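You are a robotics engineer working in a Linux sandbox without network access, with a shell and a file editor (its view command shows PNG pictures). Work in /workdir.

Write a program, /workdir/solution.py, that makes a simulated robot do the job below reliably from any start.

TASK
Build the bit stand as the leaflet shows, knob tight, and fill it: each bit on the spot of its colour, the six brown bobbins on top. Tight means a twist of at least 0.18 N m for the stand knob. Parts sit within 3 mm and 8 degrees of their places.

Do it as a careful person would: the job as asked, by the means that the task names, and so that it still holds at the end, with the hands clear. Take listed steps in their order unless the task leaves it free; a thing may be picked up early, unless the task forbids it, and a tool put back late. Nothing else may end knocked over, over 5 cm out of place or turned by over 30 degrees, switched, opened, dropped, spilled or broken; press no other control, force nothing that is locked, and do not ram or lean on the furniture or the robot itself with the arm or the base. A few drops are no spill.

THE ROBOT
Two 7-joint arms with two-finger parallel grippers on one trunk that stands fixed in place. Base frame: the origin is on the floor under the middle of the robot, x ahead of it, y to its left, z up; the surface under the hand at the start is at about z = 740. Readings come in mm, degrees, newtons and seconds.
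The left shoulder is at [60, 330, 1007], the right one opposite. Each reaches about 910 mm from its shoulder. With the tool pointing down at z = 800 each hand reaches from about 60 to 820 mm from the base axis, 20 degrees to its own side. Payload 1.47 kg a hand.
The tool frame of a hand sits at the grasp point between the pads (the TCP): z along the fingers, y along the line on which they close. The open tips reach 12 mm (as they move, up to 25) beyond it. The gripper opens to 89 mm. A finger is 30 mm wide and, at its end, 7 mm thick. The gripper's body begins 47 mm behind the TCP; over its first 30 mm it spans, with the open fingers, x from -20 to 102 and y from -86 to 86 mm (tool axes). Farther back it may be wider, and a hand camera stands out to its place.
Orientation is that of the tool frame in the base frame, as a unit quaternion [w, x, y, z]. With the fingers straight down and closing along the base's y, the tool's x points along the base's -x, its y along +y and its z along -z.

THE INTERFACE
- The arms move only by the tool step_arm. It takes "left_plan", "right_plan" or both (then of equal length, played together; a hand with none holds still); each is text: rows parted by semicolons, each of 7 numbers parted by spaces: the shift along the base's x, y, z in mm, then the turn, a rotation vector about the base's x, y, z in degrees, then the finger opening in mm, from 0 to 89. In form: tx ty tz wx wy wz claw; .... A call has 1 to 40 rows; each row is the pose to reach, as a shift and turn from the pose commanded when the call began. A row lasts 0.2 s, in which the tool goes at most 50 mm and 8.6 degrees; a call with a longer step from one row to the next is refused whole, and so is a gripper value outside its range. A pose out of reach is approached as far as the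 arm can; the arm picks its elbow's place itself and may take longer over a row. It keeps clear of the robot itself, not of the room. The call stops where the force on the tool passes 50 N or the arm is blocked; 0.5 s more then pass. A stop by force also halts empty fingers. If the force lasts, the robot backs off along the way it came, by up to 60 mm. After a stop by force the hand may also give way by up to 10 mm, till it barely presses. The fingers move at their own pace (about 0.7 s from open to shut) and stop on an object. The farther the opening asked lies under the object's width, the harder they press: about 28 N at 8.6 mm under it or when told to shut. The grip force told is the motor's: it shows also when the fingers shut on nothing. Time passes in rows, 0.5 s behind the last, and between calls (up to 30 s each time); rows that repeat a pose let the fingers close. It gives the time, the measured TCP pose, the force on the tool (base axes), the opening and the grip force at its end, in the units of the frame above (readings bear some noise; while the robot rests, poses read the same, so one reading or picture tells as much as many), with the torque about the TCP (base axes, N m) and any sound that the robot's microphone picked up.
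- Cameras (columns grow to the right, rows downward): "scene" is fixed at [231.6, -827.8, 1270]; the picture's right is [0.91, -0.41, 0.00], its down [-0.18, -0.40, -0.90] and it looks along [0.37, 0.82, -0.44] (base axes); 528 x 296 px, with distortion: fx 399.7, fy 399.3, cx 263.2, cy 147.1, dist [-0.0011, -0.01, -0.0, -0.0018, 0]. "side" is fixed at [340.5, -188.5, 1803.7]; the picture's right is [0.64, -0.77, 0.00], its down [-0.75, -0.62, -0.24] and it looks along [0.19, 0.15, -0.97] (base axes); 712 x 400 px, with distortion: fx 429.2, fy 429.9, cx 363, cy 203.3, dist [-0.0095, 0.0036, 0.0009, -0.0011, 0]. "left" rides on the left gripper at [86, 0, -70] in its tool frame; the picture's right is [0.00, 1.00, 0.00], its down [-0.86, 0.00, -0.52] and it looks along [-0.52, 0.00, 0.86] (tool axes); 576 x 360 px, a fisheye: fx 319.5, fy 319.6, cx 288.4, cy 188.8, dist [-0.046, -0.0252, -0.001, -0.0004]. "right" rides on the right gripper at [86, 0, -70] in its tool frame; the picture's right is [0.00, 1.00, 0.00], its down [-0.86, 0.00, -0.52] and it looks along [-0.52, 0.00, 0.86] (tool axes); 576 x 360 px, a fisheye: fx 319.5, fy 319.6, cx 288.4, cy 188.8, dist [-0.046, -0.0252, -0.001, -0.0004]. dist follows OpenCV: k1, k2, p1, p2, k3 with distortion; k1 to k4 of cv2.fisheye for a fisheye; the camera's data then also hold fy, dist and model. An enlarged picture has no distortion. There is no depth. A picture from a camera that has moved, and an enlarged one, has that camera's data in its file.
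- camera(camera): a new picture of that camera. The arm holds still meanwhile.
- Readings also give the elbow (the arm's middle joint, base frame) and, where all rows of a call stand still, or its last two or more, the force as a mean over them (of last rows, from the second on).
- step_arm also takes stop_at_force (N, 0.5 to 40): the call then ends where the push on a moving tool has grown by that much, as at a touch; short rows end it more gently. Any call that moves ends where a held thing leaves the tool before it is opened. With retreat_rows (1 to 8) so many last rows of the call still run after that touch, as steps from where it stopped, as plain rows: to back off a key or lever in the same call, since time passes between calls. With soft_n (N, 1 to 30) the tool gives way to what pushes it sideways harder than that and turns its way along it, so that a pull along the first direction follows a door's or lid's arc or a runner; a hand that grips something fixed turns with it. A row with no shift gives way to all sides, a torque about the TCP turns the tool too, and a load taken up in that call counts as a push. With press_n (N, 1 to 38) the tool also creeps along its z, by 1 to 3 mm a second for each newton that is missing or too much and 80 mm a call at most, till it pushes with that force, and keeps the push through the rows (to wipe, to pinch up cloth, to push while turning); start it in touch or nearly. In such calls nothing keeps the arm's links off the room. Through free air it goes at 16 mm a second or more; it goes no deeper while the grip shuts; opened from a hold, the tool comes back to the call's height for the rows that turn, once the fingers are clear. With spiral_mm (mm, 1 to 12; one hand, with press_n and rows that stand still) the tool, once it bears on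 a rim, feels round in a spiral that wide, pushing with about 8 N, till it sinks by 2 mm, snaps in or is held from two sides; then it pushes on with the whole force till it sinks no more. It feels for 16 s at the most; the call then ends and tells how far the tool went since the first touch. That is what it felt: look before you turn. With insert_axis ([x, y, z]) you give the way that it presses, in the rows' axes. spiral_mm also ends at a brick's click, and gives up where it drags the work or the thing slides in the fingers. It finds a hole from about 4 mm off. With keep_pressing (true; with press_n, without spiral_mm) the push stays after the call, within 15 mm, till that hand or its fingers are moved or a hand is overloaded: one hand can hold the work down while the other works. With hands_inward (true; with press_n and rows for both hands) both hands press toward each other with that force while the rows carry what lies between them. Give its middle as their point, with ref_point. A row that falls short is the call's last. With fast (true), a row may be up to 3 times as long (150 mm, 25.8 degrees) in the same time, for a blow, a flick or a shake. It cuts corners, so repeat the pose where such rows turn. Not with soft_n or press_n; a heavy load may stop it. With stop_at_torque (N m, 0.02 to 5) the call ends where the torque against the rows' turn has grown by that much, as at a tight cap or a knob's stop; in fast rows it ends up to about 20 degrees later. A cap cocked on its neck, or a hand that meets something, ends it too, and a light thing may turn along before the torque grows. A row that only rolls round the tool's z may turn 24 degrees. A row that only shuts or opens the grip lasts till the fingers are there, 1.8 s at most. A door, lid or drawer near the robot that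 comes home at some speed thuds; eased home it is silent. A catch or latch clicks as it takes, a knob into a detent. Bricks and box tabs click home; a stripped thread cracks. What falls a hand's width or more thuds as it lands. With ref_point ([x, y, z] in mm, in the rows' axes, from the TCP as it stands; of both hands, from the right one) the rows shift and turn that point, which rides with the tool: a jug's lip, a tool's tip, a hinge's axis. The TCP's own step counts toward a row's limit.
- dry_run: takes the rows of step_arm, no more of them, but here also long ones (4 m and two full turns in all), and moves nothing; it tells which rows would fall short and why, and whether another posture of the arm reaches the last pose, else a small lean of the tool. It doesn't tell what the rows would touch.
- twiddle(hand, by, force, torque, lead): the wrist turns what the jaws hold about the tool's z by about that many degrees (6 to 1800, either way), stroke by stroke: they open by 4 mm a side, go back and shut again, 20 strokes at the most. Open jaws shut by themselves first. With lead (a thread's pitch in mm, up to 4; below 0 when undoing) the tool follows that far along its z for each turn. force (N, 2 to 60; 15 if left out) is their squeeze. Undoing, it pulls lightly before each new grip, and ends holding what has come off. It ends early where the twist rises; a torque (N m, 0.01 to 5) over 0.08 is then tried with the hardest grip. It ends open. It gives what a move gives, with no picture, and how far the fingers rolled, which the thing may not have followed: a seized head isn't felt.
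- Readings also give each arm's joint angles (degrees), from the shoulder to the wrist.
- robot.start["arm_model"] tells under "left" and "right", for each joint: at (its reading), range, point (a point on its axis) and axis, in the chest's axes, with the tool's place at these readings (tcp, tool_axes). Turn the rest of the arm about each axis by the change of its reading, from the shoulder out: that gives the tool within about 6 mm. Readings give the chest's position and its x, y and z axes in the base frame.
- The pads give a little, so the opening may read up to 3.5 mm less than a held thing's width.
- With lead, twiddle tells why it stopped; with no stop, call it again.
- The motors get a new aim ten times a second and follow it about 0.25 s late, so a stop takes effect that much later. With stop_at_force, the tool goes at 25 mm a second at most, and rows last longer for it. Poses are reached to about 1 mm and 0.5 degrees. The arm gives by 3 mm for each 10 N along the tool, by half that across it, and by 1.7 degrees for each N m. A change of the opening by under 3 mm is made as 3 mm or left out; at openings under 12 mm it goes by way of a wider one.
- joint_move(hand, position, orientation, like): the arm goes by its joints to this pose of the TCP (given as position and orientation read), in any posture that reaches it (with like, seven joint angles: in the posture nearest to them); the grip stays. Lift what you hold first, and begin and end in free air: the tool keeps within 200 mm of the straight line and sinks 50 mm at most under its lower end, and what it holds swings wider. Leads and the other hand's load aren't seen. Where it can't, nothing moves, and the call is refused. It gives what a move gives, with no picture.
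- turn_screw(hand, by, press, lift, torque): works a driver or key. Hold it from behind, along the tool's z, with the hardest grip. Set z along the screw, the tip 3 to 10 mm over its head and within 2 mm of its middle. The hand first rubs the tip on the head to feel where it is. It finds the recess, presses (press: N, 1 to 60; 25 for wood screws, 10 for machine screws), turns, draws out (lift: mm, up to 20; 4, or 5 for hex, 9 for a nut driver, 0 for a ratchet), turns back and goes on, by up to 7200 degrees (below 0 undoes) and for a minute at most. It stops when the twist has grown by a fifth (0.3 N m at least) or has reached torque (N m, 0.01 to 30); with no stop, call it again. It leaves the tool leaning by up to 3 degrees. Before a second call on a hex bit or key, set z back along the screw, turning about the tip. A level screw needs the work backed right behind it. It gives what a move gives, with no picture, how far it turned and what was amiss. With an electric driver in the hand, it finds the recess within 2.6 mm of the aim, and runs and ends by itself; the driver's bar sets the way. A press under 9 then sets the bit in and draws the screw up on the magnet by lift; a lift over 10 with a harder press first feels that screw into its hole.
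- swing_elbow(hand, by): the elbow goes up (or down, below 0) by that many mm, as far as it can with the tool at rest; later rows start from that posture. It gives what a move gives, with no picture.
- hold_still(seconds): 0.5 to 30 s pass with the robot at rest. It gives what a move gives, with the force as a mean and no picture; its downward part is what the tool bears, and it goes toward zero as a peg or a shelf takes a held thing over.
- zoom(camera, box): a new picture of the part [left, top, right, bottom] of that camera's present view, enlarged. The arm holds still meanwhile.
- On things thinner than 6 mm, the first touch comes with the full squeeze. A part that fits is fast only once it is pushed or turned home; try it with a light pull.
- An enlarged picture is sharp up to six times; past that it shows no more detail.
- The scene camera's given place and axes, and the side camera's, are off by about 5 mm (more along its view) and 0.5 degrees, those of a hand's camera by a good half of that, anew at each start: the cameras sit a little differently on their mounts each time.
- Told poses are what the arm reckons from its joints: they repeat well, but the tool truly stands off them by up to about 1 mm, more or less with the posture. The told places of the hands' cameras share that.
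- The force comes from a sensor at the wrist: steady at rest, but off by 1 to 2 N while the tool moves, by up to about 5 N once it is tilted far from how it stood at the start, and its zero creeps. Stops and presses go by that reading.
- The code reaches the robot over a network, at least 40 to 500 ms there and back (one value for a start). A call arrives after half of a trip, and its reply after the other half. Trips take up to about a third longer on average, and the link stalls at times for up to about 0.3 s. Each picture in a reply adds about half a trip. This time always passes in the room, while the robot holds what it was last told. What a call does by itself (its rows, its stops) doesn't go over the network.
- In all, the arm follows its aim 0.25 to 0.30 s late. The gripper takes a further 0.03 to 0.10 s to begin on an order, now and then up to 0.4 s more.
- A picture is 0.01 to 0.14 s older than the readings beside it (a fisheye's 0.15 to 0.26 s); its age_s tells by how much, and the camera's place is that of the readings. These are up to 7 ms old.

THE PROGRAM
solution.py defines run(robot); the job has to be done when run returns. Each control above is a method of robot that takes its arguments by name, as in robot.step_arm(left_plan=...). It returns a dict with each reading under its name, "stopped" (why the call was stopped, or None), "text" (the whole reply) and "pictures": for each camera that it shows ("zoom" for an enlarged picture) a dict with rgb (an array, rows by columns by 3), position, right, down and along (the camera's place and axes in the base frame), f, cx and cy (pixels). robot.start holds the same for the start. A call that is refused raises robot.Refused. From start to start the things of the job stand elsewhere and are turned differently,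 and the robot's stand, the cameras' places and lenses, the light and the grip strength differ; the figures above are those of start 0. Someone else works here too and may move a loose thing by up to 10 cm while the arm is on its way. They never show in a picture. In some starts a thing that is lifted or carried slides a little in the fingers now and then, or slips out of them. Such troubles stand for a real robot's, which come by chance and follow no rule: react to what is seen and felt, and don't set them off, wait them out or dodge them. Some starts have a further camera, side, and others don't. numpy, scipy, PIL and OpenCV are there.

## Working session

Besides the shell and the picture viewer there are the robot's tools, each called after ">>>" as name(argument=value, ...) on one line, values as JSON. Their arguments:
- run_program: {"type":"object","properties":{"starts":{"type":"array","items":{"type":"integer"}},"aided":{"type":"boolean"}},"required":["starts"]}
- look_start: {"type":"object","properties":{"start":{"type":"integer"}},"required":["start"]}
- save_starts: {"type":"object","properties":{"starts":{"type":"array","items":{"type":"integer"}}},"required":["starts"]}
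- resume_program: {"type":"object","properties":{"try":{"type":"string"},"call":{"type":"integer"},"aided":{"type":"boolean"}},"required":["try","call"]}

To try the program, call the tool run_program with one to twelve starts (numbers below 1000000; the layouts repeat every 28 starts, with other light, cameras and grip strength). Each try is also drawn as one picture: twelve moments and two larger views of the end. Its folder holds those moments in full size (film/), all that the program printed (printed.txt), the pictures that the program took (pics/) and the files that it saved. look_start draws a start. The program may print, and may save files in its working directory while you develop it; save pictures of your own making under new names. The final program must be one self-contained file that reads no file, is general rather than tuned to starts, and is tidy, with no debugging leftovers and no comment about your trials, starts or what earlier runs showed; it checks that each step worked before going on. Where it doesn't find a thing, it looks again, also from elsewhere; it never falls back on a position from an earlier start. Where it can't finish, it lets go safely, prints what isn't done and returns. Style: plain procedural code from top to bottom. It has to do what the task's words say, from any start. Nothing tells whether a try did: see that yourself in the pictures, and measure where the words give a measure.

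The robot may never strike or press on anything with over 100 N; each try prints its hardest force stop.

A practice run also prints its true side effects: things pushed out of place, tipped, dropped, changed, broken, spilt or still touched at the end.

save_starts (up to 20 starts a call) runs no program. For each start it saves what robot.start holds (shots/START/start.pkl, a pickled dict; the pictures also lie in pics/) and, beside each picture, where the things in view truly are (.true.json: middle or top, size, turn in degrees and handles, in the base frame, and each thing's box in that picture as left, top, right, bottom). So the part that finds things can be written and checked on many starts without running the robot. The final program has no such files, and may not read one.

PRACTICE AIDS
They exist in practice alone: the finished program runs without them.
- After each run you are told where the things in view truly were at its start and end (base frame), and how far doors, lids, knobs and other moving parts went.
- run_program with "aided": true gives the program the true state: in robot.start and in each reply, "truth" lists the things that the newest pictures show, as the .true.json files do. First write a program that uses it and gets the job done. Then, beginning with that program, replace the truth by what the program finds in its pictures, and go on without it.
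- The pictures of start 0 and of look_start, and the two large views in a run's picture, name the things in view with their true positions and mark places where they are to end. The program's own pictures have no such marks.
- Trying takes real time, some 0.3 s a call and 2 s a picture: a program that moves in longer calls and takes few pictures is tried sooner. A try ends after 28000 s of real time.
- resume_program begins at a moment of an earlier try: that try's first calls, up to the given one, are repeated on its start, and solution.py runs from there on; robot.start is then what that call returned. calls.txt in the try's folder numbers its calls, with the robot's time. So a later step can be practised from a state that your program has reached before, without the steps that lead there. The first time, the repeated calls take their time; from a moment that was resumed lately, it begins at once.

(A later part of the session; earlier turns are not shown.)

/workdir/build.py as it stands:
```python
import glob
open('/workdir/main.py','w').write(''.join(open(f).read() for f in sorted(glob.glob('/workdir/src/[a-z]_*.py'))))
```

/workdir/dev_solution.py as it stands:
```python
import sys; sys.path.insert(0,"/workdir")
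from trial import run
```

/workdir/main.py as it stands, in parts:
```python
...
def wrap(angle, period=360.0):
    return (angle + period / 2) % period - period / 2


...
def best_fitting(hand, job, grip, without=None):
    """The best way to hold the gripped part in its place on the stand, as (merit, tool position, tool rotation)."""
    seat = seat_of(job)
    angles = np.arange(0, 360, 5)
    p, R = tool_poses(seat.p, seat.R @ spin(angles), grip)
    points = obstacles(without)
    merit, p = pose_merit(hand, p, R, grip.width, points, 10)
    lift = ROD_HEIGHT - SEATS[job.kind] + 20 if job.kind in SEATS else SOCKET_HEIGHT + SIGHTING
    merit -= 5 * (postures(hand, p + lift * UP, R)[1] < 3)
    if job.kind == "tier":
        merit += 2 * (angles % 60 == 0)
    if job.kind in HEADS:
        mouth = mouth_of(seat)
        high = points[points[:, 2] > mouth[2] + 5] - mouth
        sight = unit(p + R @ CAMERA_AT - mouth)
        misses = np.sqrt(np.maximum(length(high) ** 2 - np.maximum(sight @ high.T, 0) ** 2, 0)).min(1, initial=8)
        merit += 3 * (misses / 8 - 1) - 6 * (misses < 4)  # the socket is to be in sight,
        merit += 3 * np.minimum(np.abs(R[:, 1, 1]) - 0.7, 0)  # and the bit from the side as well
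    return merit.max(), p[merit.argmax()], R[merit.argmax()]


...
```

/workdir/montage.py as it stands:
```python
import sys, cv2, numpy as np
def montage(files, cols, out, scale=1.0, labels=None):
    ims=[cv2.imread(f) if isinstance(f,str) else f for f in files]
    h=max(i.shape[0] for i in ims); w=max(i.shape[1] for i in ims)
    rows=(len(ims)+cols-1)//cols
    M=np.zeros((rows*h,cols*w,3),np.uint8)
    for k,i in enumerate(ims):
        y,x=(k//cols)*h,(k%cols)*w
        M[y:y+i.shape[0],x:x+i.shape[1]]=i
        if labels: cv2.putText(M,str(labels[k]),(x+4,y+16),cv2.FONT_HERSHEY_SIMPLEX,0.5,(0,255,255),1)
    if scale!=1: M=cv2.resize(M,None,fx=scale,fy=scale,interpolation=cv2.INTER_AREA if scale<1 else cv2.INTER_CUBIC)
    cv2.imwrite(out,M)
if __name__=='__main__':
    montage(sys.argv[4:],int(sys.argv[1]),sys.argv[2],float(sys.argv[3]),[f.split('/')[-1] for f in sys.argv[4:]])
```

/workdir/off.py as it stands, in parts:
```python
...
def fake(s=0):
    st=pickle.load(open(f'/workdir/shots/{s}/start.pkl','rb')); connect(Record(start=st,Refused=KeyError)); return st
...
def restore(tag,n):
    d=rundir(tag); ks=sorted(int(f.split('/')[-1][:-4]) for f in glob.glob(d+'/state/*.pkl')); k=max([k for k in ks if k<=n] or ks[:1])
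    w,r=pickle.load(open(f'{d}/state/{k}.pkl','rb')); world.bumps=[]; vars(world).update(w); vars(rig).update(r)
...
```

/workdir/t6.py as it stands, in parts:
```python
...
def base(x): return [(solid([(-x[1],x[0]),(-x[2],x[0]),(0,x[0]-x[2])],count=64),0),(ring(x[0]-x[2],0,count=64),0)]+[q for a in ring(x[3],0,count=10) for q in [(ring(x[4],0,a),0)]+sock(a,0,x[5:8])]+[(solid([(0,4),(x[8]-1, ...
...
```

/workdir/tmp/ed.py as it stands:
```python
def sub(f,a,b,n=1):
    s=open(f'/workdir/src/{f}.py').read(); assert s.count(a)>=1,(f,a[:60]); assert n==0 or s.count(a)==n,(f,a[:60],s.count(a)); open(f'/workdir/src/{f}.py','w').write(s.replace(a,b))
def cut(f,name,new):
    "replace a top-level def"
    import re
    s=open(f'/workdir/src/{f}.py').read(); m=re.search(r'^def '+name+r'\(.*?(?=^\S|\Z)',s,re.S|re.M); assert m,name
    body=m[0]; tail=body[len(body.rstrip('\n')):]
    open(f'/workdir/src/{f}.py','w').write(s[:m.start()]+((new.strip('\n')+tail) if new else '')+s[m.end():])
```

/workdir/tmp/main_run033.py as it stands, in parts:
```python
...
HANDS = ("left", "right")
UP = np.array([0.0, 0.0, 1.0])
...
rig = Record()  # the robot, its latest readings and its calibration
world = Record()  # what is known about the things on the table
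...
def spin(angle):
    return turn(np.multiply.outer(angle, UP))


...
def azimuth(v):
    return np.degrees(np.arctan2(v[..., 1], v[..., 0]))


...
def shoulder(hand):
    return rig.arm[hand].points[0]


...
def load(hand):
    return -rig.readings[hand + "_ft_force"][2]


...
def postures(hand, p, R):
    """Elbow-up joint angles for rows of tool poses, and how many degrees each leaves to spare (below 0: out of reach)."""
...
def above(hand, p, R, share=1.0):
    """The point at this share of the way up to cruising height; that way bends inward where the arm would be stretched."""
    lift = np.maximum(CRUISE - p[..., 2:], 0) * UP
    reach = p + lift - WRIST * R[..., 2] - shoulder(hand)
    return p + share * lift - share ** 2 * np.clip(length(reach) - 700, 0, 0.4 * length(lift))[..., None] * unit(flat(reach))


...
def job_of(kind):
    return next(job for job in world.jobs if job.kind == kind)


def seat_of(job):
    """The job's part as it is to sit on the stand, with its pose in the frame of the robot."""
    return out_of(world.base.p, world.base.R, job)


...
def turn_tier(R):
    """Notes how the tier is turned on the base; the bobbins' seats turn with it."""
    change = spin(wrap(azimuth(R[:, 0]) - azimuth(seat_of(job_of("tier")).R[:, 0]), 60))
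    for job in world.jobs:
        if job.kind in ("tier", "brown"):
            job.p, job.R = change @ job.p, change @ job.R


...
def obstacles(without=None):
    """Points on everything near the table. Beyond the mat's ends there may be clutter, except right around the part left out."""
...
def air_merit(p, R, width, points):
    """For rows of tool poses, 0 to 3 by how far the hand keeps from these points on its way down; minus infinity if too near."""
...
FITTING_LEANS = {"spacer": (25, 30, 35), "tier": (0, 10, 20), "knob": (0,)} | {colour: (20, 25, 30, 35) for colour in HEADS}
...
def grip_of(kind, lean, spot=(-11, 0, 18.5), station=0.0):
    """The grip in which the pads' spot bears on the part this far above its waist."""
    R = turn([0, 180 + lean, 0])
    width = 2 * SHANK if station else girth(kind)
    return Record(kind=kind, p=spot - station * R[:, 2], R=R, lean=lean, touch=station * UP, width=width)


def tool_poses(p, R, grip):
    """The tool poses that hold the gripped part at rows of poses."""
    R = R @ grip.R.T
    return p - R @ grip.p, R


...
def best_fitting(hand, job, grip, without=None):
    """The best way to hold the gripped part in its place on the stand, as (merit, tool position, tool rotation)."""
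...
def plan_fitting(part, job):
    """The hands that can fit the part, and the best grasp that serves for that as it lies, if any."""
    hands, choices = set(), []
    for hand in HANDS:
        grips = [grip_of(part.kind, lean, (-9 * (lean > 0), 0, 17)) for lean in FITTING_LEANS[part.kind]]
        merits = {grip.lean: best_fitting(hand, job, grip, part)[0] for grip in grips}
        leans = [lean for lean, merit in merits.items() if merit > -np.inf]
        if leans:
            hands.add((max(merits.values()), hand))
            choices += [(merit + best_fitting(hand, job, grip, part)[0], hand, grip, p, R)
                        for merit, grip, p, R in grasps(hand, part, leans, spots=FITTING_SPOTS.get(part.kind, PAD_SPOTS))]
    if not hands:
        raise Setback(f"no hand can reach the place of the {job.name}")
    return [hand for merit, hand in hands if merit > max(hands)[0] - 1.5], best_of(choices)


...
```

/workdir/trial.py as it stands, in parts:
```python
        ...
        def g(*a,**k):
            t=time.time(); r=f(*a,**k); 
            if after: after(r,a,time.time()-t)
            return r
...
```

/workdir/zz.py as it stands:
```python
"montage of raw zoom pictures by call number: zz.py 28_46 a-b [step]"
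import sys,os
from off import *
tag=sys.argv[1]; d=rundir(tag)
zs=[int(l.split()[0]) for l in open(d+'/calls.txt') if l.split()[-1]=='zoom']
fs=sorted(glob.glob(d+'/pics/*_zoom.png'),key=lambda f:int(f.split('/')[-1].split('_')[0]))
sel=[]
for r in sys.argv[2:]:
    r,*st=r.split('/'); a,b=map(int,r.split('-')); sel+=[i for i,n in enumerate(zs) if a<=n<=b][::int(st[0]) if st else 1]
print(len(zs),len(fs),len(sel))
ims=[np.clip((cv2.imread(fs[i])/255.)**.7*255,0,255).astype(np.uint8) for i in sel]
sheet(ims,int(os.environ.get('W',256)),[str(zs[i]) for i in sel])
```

```bash
cd /workdir && cat > t102.py <<'E'
from off import *
st=fake(13)
restore('32_66',880)
arm=rig.arm
fake(13)
restore('32_66',880)
print([ (j.kind,j.done) for j in world.jobs][-9:])
world.parts=[]; world.bumps=[]; world.snags=[]; rig.grip=None
for hand in HANDS: print(hand,shoulder(hand))
tier=job_of('tier')
def setup(bp,ba,ta):
    d=np.r_[bp,world.base.p[2]]-world.base.p
    for t in [world.base,world.mat,world.leaflet]+world.racks: t.p=t.p+d
    world.base.R=spin(ba)
    turn_tier(spin(ta))
setup((671,7),-2,-2)
for j in world.jobs:
    if j.kind=='brown':
        print(seat_of(j).p,[(h[0],l,round(float(best_fitting(h,j,grip_of('brown',l,(-9,0,17)))[0]),1)) for h in HANDS for l in (10,15,20,25,30,35,40,45)])
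print(world.leaflet.p)
E
python t102.py
```

```text
[('spacer', True), ('tier', True), ('knob', True), ('brown', False), ('brown', False), ('brown', False), ('brown', False), ('brown', False), ('brown', False)]
left [  59.87  330.12 1006.9 ]
right [  60.13 -329.88 1006.9 ]
[705.28   5.8  846.99] [('l', 10, -inf), ('l', 15, -inf), ('l', 20, -inf), ('l', 25, -inf), ('l', 30, -inf), ('l', 35, -inf), ('l', 40, -inf), ('l', 45, -inf), ('r', 10, -inf), ('r', 15, -inf), ('r', 20, -inf), ('r', 25, -inf), ('r', 30, -inf), ('r', 35, -3.4), ('r', 40, -inf), ('r', 45, -inf)]
[689.18  36.09 846.99] [('l', 10, 4.3), ('l', 15, 4.1), ('l', 20, 4.0), ('l', 25, 4.0), ('l', 30, 4.0), ('l', 35, 3.9), ('l', 40, 3.8), ('l', 45, 3.7), ('r', 10, -inf), ('r', 15, -inf), ('r', 20, -2.5), ('r', 25, -2.3), ('r', 30, 2.7), ('r', 35, -inf), ('r', 40, -inf), ('r', 45, -inf)]
[654.9   37.29 846.99] [('l', 10, 4.7), ('l', 15, 4.8), ('l', 20, 4.9), ('l', 25, 4.9), ('l', 30, 4.9), ('l', 35, 4.7), ('l', 40, 4.5), ('l', 45, 4.7), ('r', 10, 5.0), ('r', 15, 5.0), ('r', 20, 5.0), ('r', 25, 5.0), ('r', 30, 5.0), ('r', 35, 5.0), ('r', 40, 5.0), ('r', 45, 5.0)]
[636.72   8.2  846.99] [('l', 10, 5.0), ('l', 15, 5.0), ('l', 20, 5.0), ('l', 25, 5.0), ('l', 30, 5.0), ('l', 35, 5.0), ('l', 40, 5.0), ('l', 45, 5.0), ('r', 10, 5.0), ('r', 15, 5.0), ('r', 20, 5.0), ('r', 25, 5.0), ('r', 30, 5.0), ('r', 35, 5.0), ('r', 40, 5.0), ('r', 45, 5.0)]
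[652.82 -22.09 846.99] [('l', 10, 5.0), ('l', 15, 5.0), ('l', 20, 5.0), ('l', 25, 5.0), ('l', 30, 5.0), ('l', 35, 5.0), ('l', 40, 5.0), ('l', 45, 5.0), ('r', 10, 4.7), ('r', 15, 4.7), ('r', 20, 4.8), ('r', 25, 4.9), ('r', 30, 4.9), ('r', 35, 4.7), ('r', 40, 4.5), ('r', 45, 4.6)]
[687.1  -23.29 846.99] [('l', 10, -inf), ('l', 15, 3.0), ('l', 20, 3.4), ('l', 25, 3.4), ('l', 30, 3.5), ('l', 35, 3.4), ('l', 40, 3.2), ('l', 45, 3.3), ('r', 10, 4.1), ('r', 15, 4.1), ('r', 20, 4.0), ('r', 25, 4.0), ('r', 30, 3.9), ('r', 35, 3.8), ('r', 40, 3.8), ('r', 45, 3.8)]
[849.09  35.72 740.39]
```

```bash
cd /workdir && cat >> t102.py <<'E'
j=[j for j in world.jobs if j.kind=='brown'][0]
seat=seat_of(j); pts=obstacles()
for hand in HANDS:
  for lean in (20,30,35,45):
    grip=grip_of('brown',lean,(-9,0,17))
    angles=np.arange(0,360,5)
    p,R=tool_poses(seat.p,seat.R@spin(angles),grip)
    air=air_merit(p,R,grip.width,pts)
    J,sp=postures(hand,p,R); J2,sp2=postures(hand,above(hand,p,R),R); J3,sp3=postures(hand,p+54*UP,R)
    ok=np.flatnonzero((air>-np.inf)&(sp>-50))
    print(hand,lean,[(int(azimuth(-R[i,:,2])),round(float(air[i]),1),int(sp[i]),int(sp3[i]),int(sp2[i]),int(J[i,3])) for i in ok])
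print(rig.arm['left'].range)
E
python t102.py | tail -16
```

```text
[849.09  35.72 740.39]
left 20 []
left 30 []
left 35 []
left 45 []
right 20 [(-72, 1.5, 4, -99, 24, 31)]
right 30 [(-72, 1.5, 7, -99, 24, 34)]
right 35 [(-72, 1.4, 8, -99, 24, 35)]
right 45 [(-72, 1.4, 5, -4, 24, 32)]
[[-175.  175.]
 [-116.  118.]
 [-175.  175.]
 [  -3.  181.]
 [-175.  175.]
 [ -95.  178.]
 [-175.  175.]]
```

```bash
cd /workdir && cat > t103.py <<'E'
from off import *
import copy
fake(13)
restore('32_66',880)
world.parts=[]; world.bumps=[]; world.snags=[]; rig.grip=None
def setup(bp,ba,ta):
    d=np.r_[bp,world.base.p[2]]-world.base.p
    for t in [world.base,world.mat,world.leaflet]+world.racks: t.p=t.p+d
    world.base.R=spin(ba)
    turn_tier(spin(ta))
B=[j for j in world.jobs if j.kind=='brown']
for bp in [(620,-40),(650,10),(660,10),(670,10),(680,10),(690,10),(670,-40),(670,60),(700,60)]:
    out=[]
    for ta in (-30,-22,-15,-7,0,7,15,22):
        setup(bp,0,ta)
        far=sorted(B,key=lambda j:-seat_of(j).p[0])[:2]
        out.append(round(min(max(float(best_fitting(h,j,grip_of('brown',l,(-9,0,17)))[0]) for h in HANDS for l in (20,25,30,35)) for j in far),1))
    print(bp,out)
setup((670,10),0,0)
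j=max(B,key=lambda j:seat_of(j).p[0])
seat=seat_of(j); pts=obstacles()
for lean in (0,10,20,30,35,45):
    grip=grip_of('brown',lean,(-9,0,17))
    angles=np.arange(0,360,10)
    p,R=tool_poses(seat.p,seat.R@spin(angles),grip)
    air=air_merit(p,R,grip.width,pts)
    print(lean,[(int(round(azimuth(-R[i,:,0]))),round(float(air[i]),1)) for i in range(len(p)) if air[i]>-np.inf])
E
time python t103.py; for s in $(seq 0 27); do python - <<E
import json,glob
f=glob.glob('/workdir/shots/$s/**/*scene.true.json',recursive=True)
if f:
    t=json.load(open(f[0])); t=t if isinstance(t,list) else t.get('things',t)
    b=[x for x in t if 'base' in x['name']]
    print($s,[(x.get('middle'),x.get('turn')) for x in b],end='; ')
E
done
```

```text
(620, -40) [4.5, 4.6, 4.7, 4.3, 3.6, 3.3, 3.2, 3.9]
(650, 10) [3.6, 2.9, 2.6, 2.4, 2.5, 2.6, 2.6, 3.2]
(660, 10) [3.1, 2.4, 2.3, 2.0, 2.3, 2.1, 2.5, 2.8]
(670, 10) [2.4, 2.1, 1.8, 1.8, -3.2, 1.9, 1.9, 2.3]
(680, 10) [2.1, 1.9, 1.8, 1.5, -inf, 1.7, 1.8, 1.9]
(690, 10) [2.0, 1.7, 1.7, 1.1, -inf, 1.2, 1.7, 1.8]
(670, -40) [2.1, 2.7, 2.4, 2.1, 2.2, 1.5, 1.8, 1.9]
(670, 60) [2.0, 1.8, 1.7, 1.2, 2.4, 2.4, 2.5, 2.4]
(700, 60) [2.0, 1.2, -inf, -inf, -inf, 1.2, 1.8, 1.8]
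0 [(130, 1.3), (140, 2.8), (150, 3.0), (160, 3.0), (170, 3.0), (180, 3.0), (-170, 3.0), (-160, 3.0), (-150, 3.0), (-140, 2.8), (-130, 1.3)]
10 [(120, 1.6), (130, 1.8), (140, 2.6), (150, 3.0), (160, 3.0), (170, 3.0), (180, 3.0), (-170, 3.0), (-160, 3.0), (-150, 3.0), (-140, 2.6), (-130, 1.8), (-120, 1.6)]
20 [(120, 1.0), (130, 1.5), (140, 2.2), (150, 2.8), (160, 3.0), (170, 3.0), (180, 3.0), (-170, 3.0), (-160, 3.0), (-150, 2.8), (-140, 2.2), (-130, 1.5), (-120, 1.0), (-110, 1.5), (110, 1.5)]
30 [(120, 1.1), (130, 1.6), (140, 2.2), (150, 2.7), (160, 3.0), (170, 3.0), (180, 3.0), (-170, 3.0), (-160, 3.0), (-150, 2.7), (-140, 2.2), (-130, 1.6), (-120, 1.1), (-110, 1.5), (110, 1.5)]
35 [(120, 1.0), (130, 1.5), (140, 2.0), (150, 2.6), (160, 3.0), (170, 3.0), (180, 3.0), (-170, 3.0), (-160, 3.0), (-150, 2.6), (-140, 2.0), (-130, 1.5), (-120, 1.0), (-110, 1.4), (110, 1.4)]
45 [(120, 1.0), (130, 1.5), (140, 1.8), (150, 2.5), (-150, 2.2), (-140, 1.8), (-130, 1.5), (-120, 1.0), (-110, 1.4), (110, 1.4)]
0 [(None, None)]; 1 [(None, None)]; 2 [(None, None)]; 3 [(None, None)]; 4 [(None, None)]; 5 [(None, None)]; 6 [(None, None)]; 7 [(None, None)]; 8 [(None, None)]; 9 [(None, None)]; 10 [(None, None)]; 11 [(None, None)]; 12 [(None, None)]; 13 [(None, None)]; 14 [(None, None)]; 15 [(None, None)]; 16 [(None, None)]; 17 [(None, None)]; 18 [(None, None)]; 19 [(None, None)]; 20 [(None, None)]; 21 [(None, None)]; 22 [(None, None)]; 23 [(None, None)]; 24 [(None, None)]; 25 [(None, None)]; 
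real	1m0.145s
user	0m59.665s
sys	0m0.073s
```

```bash
cd /workdir && cat > t104.py <<'E'
exec(open('t103.py').read().split("for bp in")[0])
setup((670,10),0,0)
j=max(B,key=lambda j:seat_of(j).p[0])
seat=seat_of(j); pts=obstacles()
for spot in [(-9,0,17),(-13,0,17),(-11,0,21),(-9,0,22),(0,0,22),(-6,0,22)]:
  for lean in (20,35,45):
    grip=grip_of('brown',lean,spot)
    angles=np.arange(0,360,5)
    p,R=tool_poses(seat.p,seat.R@spin(angles),grip)
    air=air_merit(p,R,grip.width,pts); az=azimuth(R[:,:,0]).round()
    sp=postures('right',p,R)[1]; sp2=postures('right',p+54*UP,R)[1]
    print(spot,lean,[(int(az[i]),round(float(air[i]),1),int(sp[i]),int(sp2[i])) for i in np.argsort(-az) if -110<az[i]<-60])
E
time python t104.py
```

```text
(-9, 0, 17) 20 [(-65, 1.4, -99, -99), (-70, 1.5, -99, -99), (-75, -inf, 11, -99), (-80, -inf, 20, 11), (-85, -inf, 26, 20), (-90, -inf, 31, 26), (-95, -inf, 35, 31), (-100, -inf, 39, 35), (-105, -inf, 42, 38)]
(-9, 0, 17) 35 [(-65, 1.4, -99, -99), (-70, 1.4, -4, -99), (-75, -inf, 17, 10), (-80, -inf, 27, 23), (-85, -inf, 35, 32), (-90, -inf, 41, 38), (-95, -inf, 46, 44), (-100, -inf, 51, 49), (-105, -inf, 55, 53)]
(-9, 0, 17) 45 [(-65, 1.4, -99, -99), (-70, 1.4, -99, -99), (-75, -inf, 17, 14), (-80, -inf, 29, 27), (-85, -inf, 37, 36), (-90, -inf, 44, 43), (-95, -inf, 50, 49), (-100, -inf, 55, 54), (-105, -inf, 59, 58)]
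(-13, 0, 17) 20 [(-65, 2.2, -99, -99), (-70, 1.9, -99, -99), (-75, 1.9, 12, -99), (-80, 1.3, 21, 12), (-85, -inf, 27, 21), (-90, -inf, 32, 27), (-95, -inf, 36, 32), (-100, -inf, 40, 36), (-105, -inf, 43, 39)]
(-13, 0, 17) 35 [(-65, 1.7, -99, -99), (-70, 1.8, -4, -99), (-75, 1.9, 17, 11), (-80, 1.4, 28, 24), (-85, -inf, 35, 32), (-90, -inf, 41, 39), (-95, -inf, 47, 45), (-100, -inf, 51, 49), (-105, -inf, 55, 54)]
(-13, 0, 17) 45 [(-65, 1.8, -99, -99), (-70, 1.8, -99, -99), (-75, 1.9, 17, 14), (-80, 1.4, 29, 27), (-85, -inf, 38, 36), (-90, -inf, 44, 43), (-95, -inf, 50, 49), (-100, -inf, 55, 54), (-105, -inf, 59, 59)]
(-11, 0, 21) 20 [(-65, 2.0, -99, -99), (-70, 1.8, -99, -99), (-75, 1.8, 11, -99), (-80, 1.1, 20, 11), (-85, -inf, 26, 20), (-90, -inf, 32, 26), (-95, -inf, 36, 31), (-100, -inf, 40, 35), (-105, -inf, 43, 39)]
(-11, 0, 21) 35 [(-65, 1.9, -99, -99), (-70, 1.8, -99, -99), (-75, 1.9, 17, 10), (-80, 1.5, 27, 23), (-85, -inf, 35, 32), (-90, -inf, 41, 39), (-95, -inf, 47, 44), (-100, -inf, 51, 49), (-105, -inf, 55, 54)]
(-11, 0, 21) 45 [(-65, 2.0, -99, -99), (-70, 1.9, -99, -99), (-75, 2.0, 17, 13), (-80, 1.6, 29, 27), (-85, 1.1, 38, 36), (-90, -inf, 45, 43), (-95, -inf, 50, 49), (-100, -inf, 55, 54), (-105, -inf, 59, 59)]
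(-9, 0, 22) 20 [(-65, 1.7, -99, -99), (-70, 1.8, -99, -99), (-75, 1.8, 11, -99), (-80, -inf, 20, 10), (-85, -inf, 26, 19), (-90, -inf, 31, 25), (-95, -inf, 36, 31), (-100, -inf, 39, 35), (-105, -inf, 42, 38)]
(-9, 0, 22) 35 [(-65, 1.6, -99, -99), (-70, 1.8, -99, -99), (-75, 1.9, 17, 10), (-80, 1.3, 27, 23), (-85, -inf, 35, 32), (-90, -inf, 41, 38), (-95, -inf, 47, 44), (-100, -inf, 51, 49), (-105, -inf, 55, 53)]
(-9, 0, 22) 45 [(-65, 1.7, -99, -99), (-70, 1.8, -99, -99), (-75, 1.8, 17, 13), (-80, 1.2, 29, 27), (-85, -inf, 38, 36), (-90, -inf, 44, 43), (-95, -inf, 50, 49), (-100, -inf, 55, 54), (-105, -inf, 59, 59)]
(0, 0, 22) 20 [(-65, -inf, -99, -99), (-70, -inf, -99, -99), (-75, -inf, 9, -99), (-80, -inf, 18, 7), (-85, -inf, 24, 17), (-90, -inf, 29, 23), (-95, -inf, 33, 28), (-100, -inf, 37, 32), (-105, -inf, 40, 36)]
(0, 0, 22) 35 [(-65, -inf, -99, -99), (-70, -inf, -99, -99), (-75, -inf, 16, 8), (-80, -inf, 27, 22), (-85, -inf, 34, 30), (-90, -inf, 40, 37), (-95, -inf, 45, 43), (-100, -inf, 50, 47), (-105, -inf, 54, 52)]
(0, 0, 22) 45 [(-65, -inf, -99, -99), (-70, -inf, -99, -99), (-75, -inf, 17, 12), (-80, -inf, 29, 26), (-85, -inf, 37, 35), (-90, -inf, 44, 42), (-95, -inf, 49, 48), (-100, -inf, 54, 53), (-105, -inf, 58, 58)]
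(-6, 0, 22) 20 [(-65, 1.4, -99, -99), (-70, 1.2, -99, -99), (-75, -inf, 10, -99), (-80, -inf, 19, 9), (-85, -inf, 26, 18), (-90, -inf, 31, 25), (-95, -inf, 35, 30), (-100, -inf, 38, 34), (-105, -inf, 42, 37)]
(-6, 0, 22) 35 [(-65, 1.4, -99, -99), (-70, 1.5, -99, -99), (-75, 1.3, 17, 9), (-80, -inf, 27, 23), (-85, -inf, 35, 31), (-90, -inf, 41, 38), (-95, -inf, 46, 44), (-100, -inf, 51, 49), (-105, -inf, 55, 53)]
(-6, 0, 22) 45 [(-65, 1.6, -99, -99), (-70, 1.8, -99, -99), (-75, 1.8, 17, 13), (-80, 1.2, 29, 26), (-85, -inf, 37, 36), (-90, -inf, 44, 43), (-95, -inf, 50, 49), (-100, -inf, 55, 54), (-105, -inf, 59, 58)]
real	0m1.521s
user	0m1.584s
sys	0m0.089s
```

```bash
cd /workdir && grep -h "plan_fitting.*kind=brown" runs/03[12]_start*/log.txt | grep -o "<kind=brown p=\[[^]]*\] R=\[[^]]*\] lean=[0-9]*" | sed 's/R=\[[^]]*\]//' | sort | uniq -c | sort -rn | head -20; cd tmp; cat > e137.py <<'E'
from ed import *
sub('g_plan','''        grips = [grip_of(part.kind, lean, (-9 * (lean > 0), 0, 17)) for lean in FITTING_LEANS[part.kind]]
''','''        grips = [grip_of(part.kind, lean) if lean else grip_of(part.kind, 0, 17 * UP) for lean in FITTING_LEANS[part.kind]]
''')
E
python e137.py; cd ..; python build.py; cat > t105.py <<'E'
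exec(open('t103.py').read().split("for bp in")[0])
for bp in [(660,10),(670,10),(680,10),(690,10),(700,0),(710,0),(700,60),(700,-50)]:
    out=[]
    for ta in (-6,-3,0,3,6):
        setup(bp,0,ta)
        j=max(B,key=lambda j:seat_of(j).p[0])
        out.append(round(max(float(best_fitting(h,j,grip_of('brown',l))[0]) for h in HANDS for l in (20,25,30,35)),1))
    print(bp,out)
E
python t105.py
```

```text
     33 <kind=brown p=[-11.   0.  20.]  lean=30
     27 <kind=brown p=[-11.    0.   18.5]  lean=25
     26 <kind=brown p=[-11.   0.  20.]  lean=25
     24 <kind=brown p=[-11.   0.  20.]  lean=35
      6 <kind=brown p=[-13.   0.  20.]  lean=35
      5 <kind=brown p=[-13.   0.  20.]  lean=30
      4 <kind=brown p=[-6.  0. 14.]  lean=20
      4 <kind=brown p=[-13.   0.  20.]  lean=25
      3 <kind=brown p=[-11.    0.   18.5]  lean=30
      2 <kind=brown p=[-13.   0.  22.]  lean=35
      1 <kind=brown p=[-13.   0.  17.]  lean=35
      1 <kind=brown p=[-13.   0.  14.]  lean=25
      1 <kind=brown p=[-11.   0.  22.]  lean=30
      1 <kind=brown p=[-11.   0.  22.]  lean=25
      1 <kind=brown p=[-11.   0.  21.]  lean=30
(660, 10) [2.5, 2.4, 2.5, 2.5, 2.7]
(670, 10) [2.2, 2.1, 2.3, 2.2, 2.4]
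(680, 10) [1.8, 1.8, 1.6, 2.0, 2.0]
(690, 10) [1.4, 1.4, 1.3, 1.5, 1.6]
(700, 0) [-inf, 1.1, -inf, 1.1, -inf]
(710, 0) [-inf, -inf, -inf, -inf, -inf]
(700, 60) [-inf, -inf, 1.3, 1.5, 1.6]
(700, -50) [1.6, 1.5, 1.2, -inf, -inf]
```

```bash
cd /workdir && for f in $(grep -l "knob: the left hand did not get where" runs/03[12]*/log.txt); do echo $f; n=$(grep -n "knob: the left hand did not get where" $f | head -1 | cut -d: -f1); sed -n "$((n-22)),$((n+2))p" $f | grep "#" | cut -c1-250; done; W=400 python zz.py 33_69 735-735 758-758 777-777
```

```text
276 276 3
```

View /workdir/tmp/m.png

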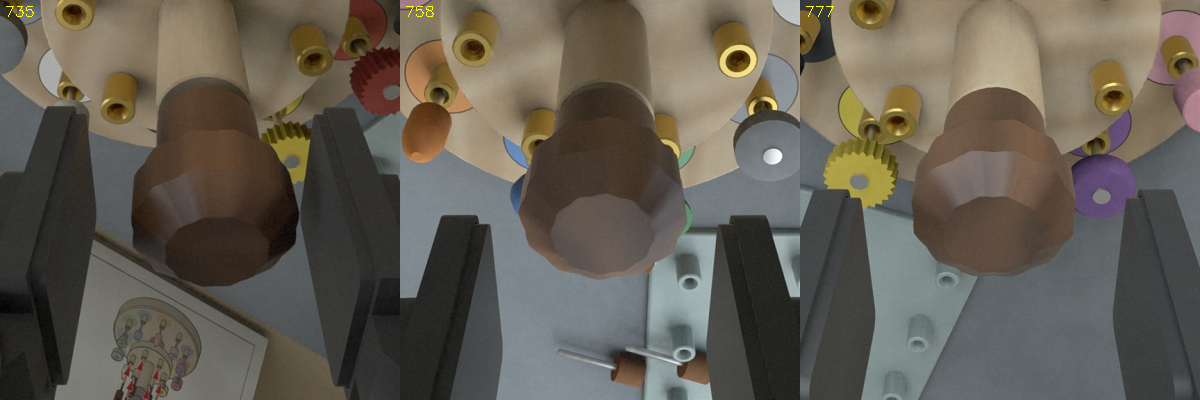

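```bash
cd /workdir/tmp; cat > e138.py <<'E'
from ed import *
sub('g_plan','''    if job.kind == "tier":
        merit += 2 * (angles % 60 == 0)
''','''    if job.kind == "tier":  # turned like the base; but on a far stand, a socket right behind the knob would be out of reach
        wanted = 0 if seat.p[0] < 685 else 30 - azimuth(seat.R[:, 0])
        merit += 2 * (np.abs(wrap(angles - wanted, 60)) <= 2.5)
''')
E
python e138.py; cd ..; python build.py; awk 'length>130' main.py; cat > t106.py <<'E'
exec(open('t103.py').read().split("for bp in")[0])
for bp in [(700,0),(715,0),(730,0)]:
    setup(bp,0,30)
    far=sorted(B,key=lambda j:-seat_of(j).p[0])[:2]
    print(bp,[round(max(float(best_fitting(h,j,grip_of('brown',l))[0]) for h in HANDS for l in (20,25,30,35)),1) for j in far])
t=job_of('tier'); t.done=False; job_of('knob').done=False
for bp,ba in [((620,-40),13),((700,0),13),((700,0),-40)]:
    setup(bp,ba,ba); g=grip_of('tier',0,(-6,0,14)); m,p,R=best_fitting('right',t,g); print(bp,ba,m,wrap(azimuth((R@g.R)[:,0]),60))
E
python t106.py; cp main.py tmp/main_run034.py; cp dev_solution.py solution.py; cat opt.json
```

```text
(700, 0) [2.4, 2.4]
(715, 0) [2.4, 2.4]
(730, 0) [2.4, 2.4]
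(620, -40) 13 7.0 13.000000000000007
(700, 0) 13 -inf 13.000000000000007
(700, 0) -40 -inf 20.0
{"real":6500,"setbacks":18}
```

```bash
cd /workdir; cat > t106.py <<'E'
exec(open('t103.py').read().split("for bp in")[0])
t=job_of('tier'); k=job_of('knob'); t.done=False; k.done=False
for bp,ba in [((670,0),13),((680,0),13),((690,0),13),((700,60),13),((700,-50),-40)]:
    setup(bp,ba,ba); out=[]
    for h in HANDS:
        for l in (0,10,20):
            g=grip_of('tier',l); m,p,R=best_fitting(h,t,g); out.append((round(float(m),1),round(float(wrap(azimuth((R@g.R)[:,0]),60)))))
    print(bp,ba,out,[best_fitting(h,k,grip_of('knob',0,17*UP))[0] for h in HANDS])
E
python t106.py
```

```text
(670, 0) 13 [(7.0, 13), (7.0, 13), (7.0, 13), (7.0, 13), (7.0, 13), (7.0, 13)] [np.float64(4.854238167942224), np.float64(4.867654915470772)]
(680, 0) 13 [(6.6, 13), (7.0, 13), (7.0, 13), (6.4, 13), (7.0, 13), (7.0, 13)] [np.float64(-0.4766763660123736), np.float64(-0.45686970759786316)]
(690, 0) 13 [(1.7, 28), (7.0, 28), (7.0, 28), (1.7, 28), (7.0, 28), (7.0, 28)] [np.float64(-inf), np.float64(-inf)]
(700, 60) 13 [(7.0, 28), (7.0, 28), (7.0, 28), (-inf, 13), (4.8, 8), (7.0, 28)] [np.float64(4.819775909112556), np.float64(-inf)]
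(700, -50) -40 [(-inf, 20), (5.0, 0), (7.0, 30), (7.0, 30), (7.0, 30), (7.0, -30)] [np.float64(-inf), np.float64(4.697250189974146)]
```

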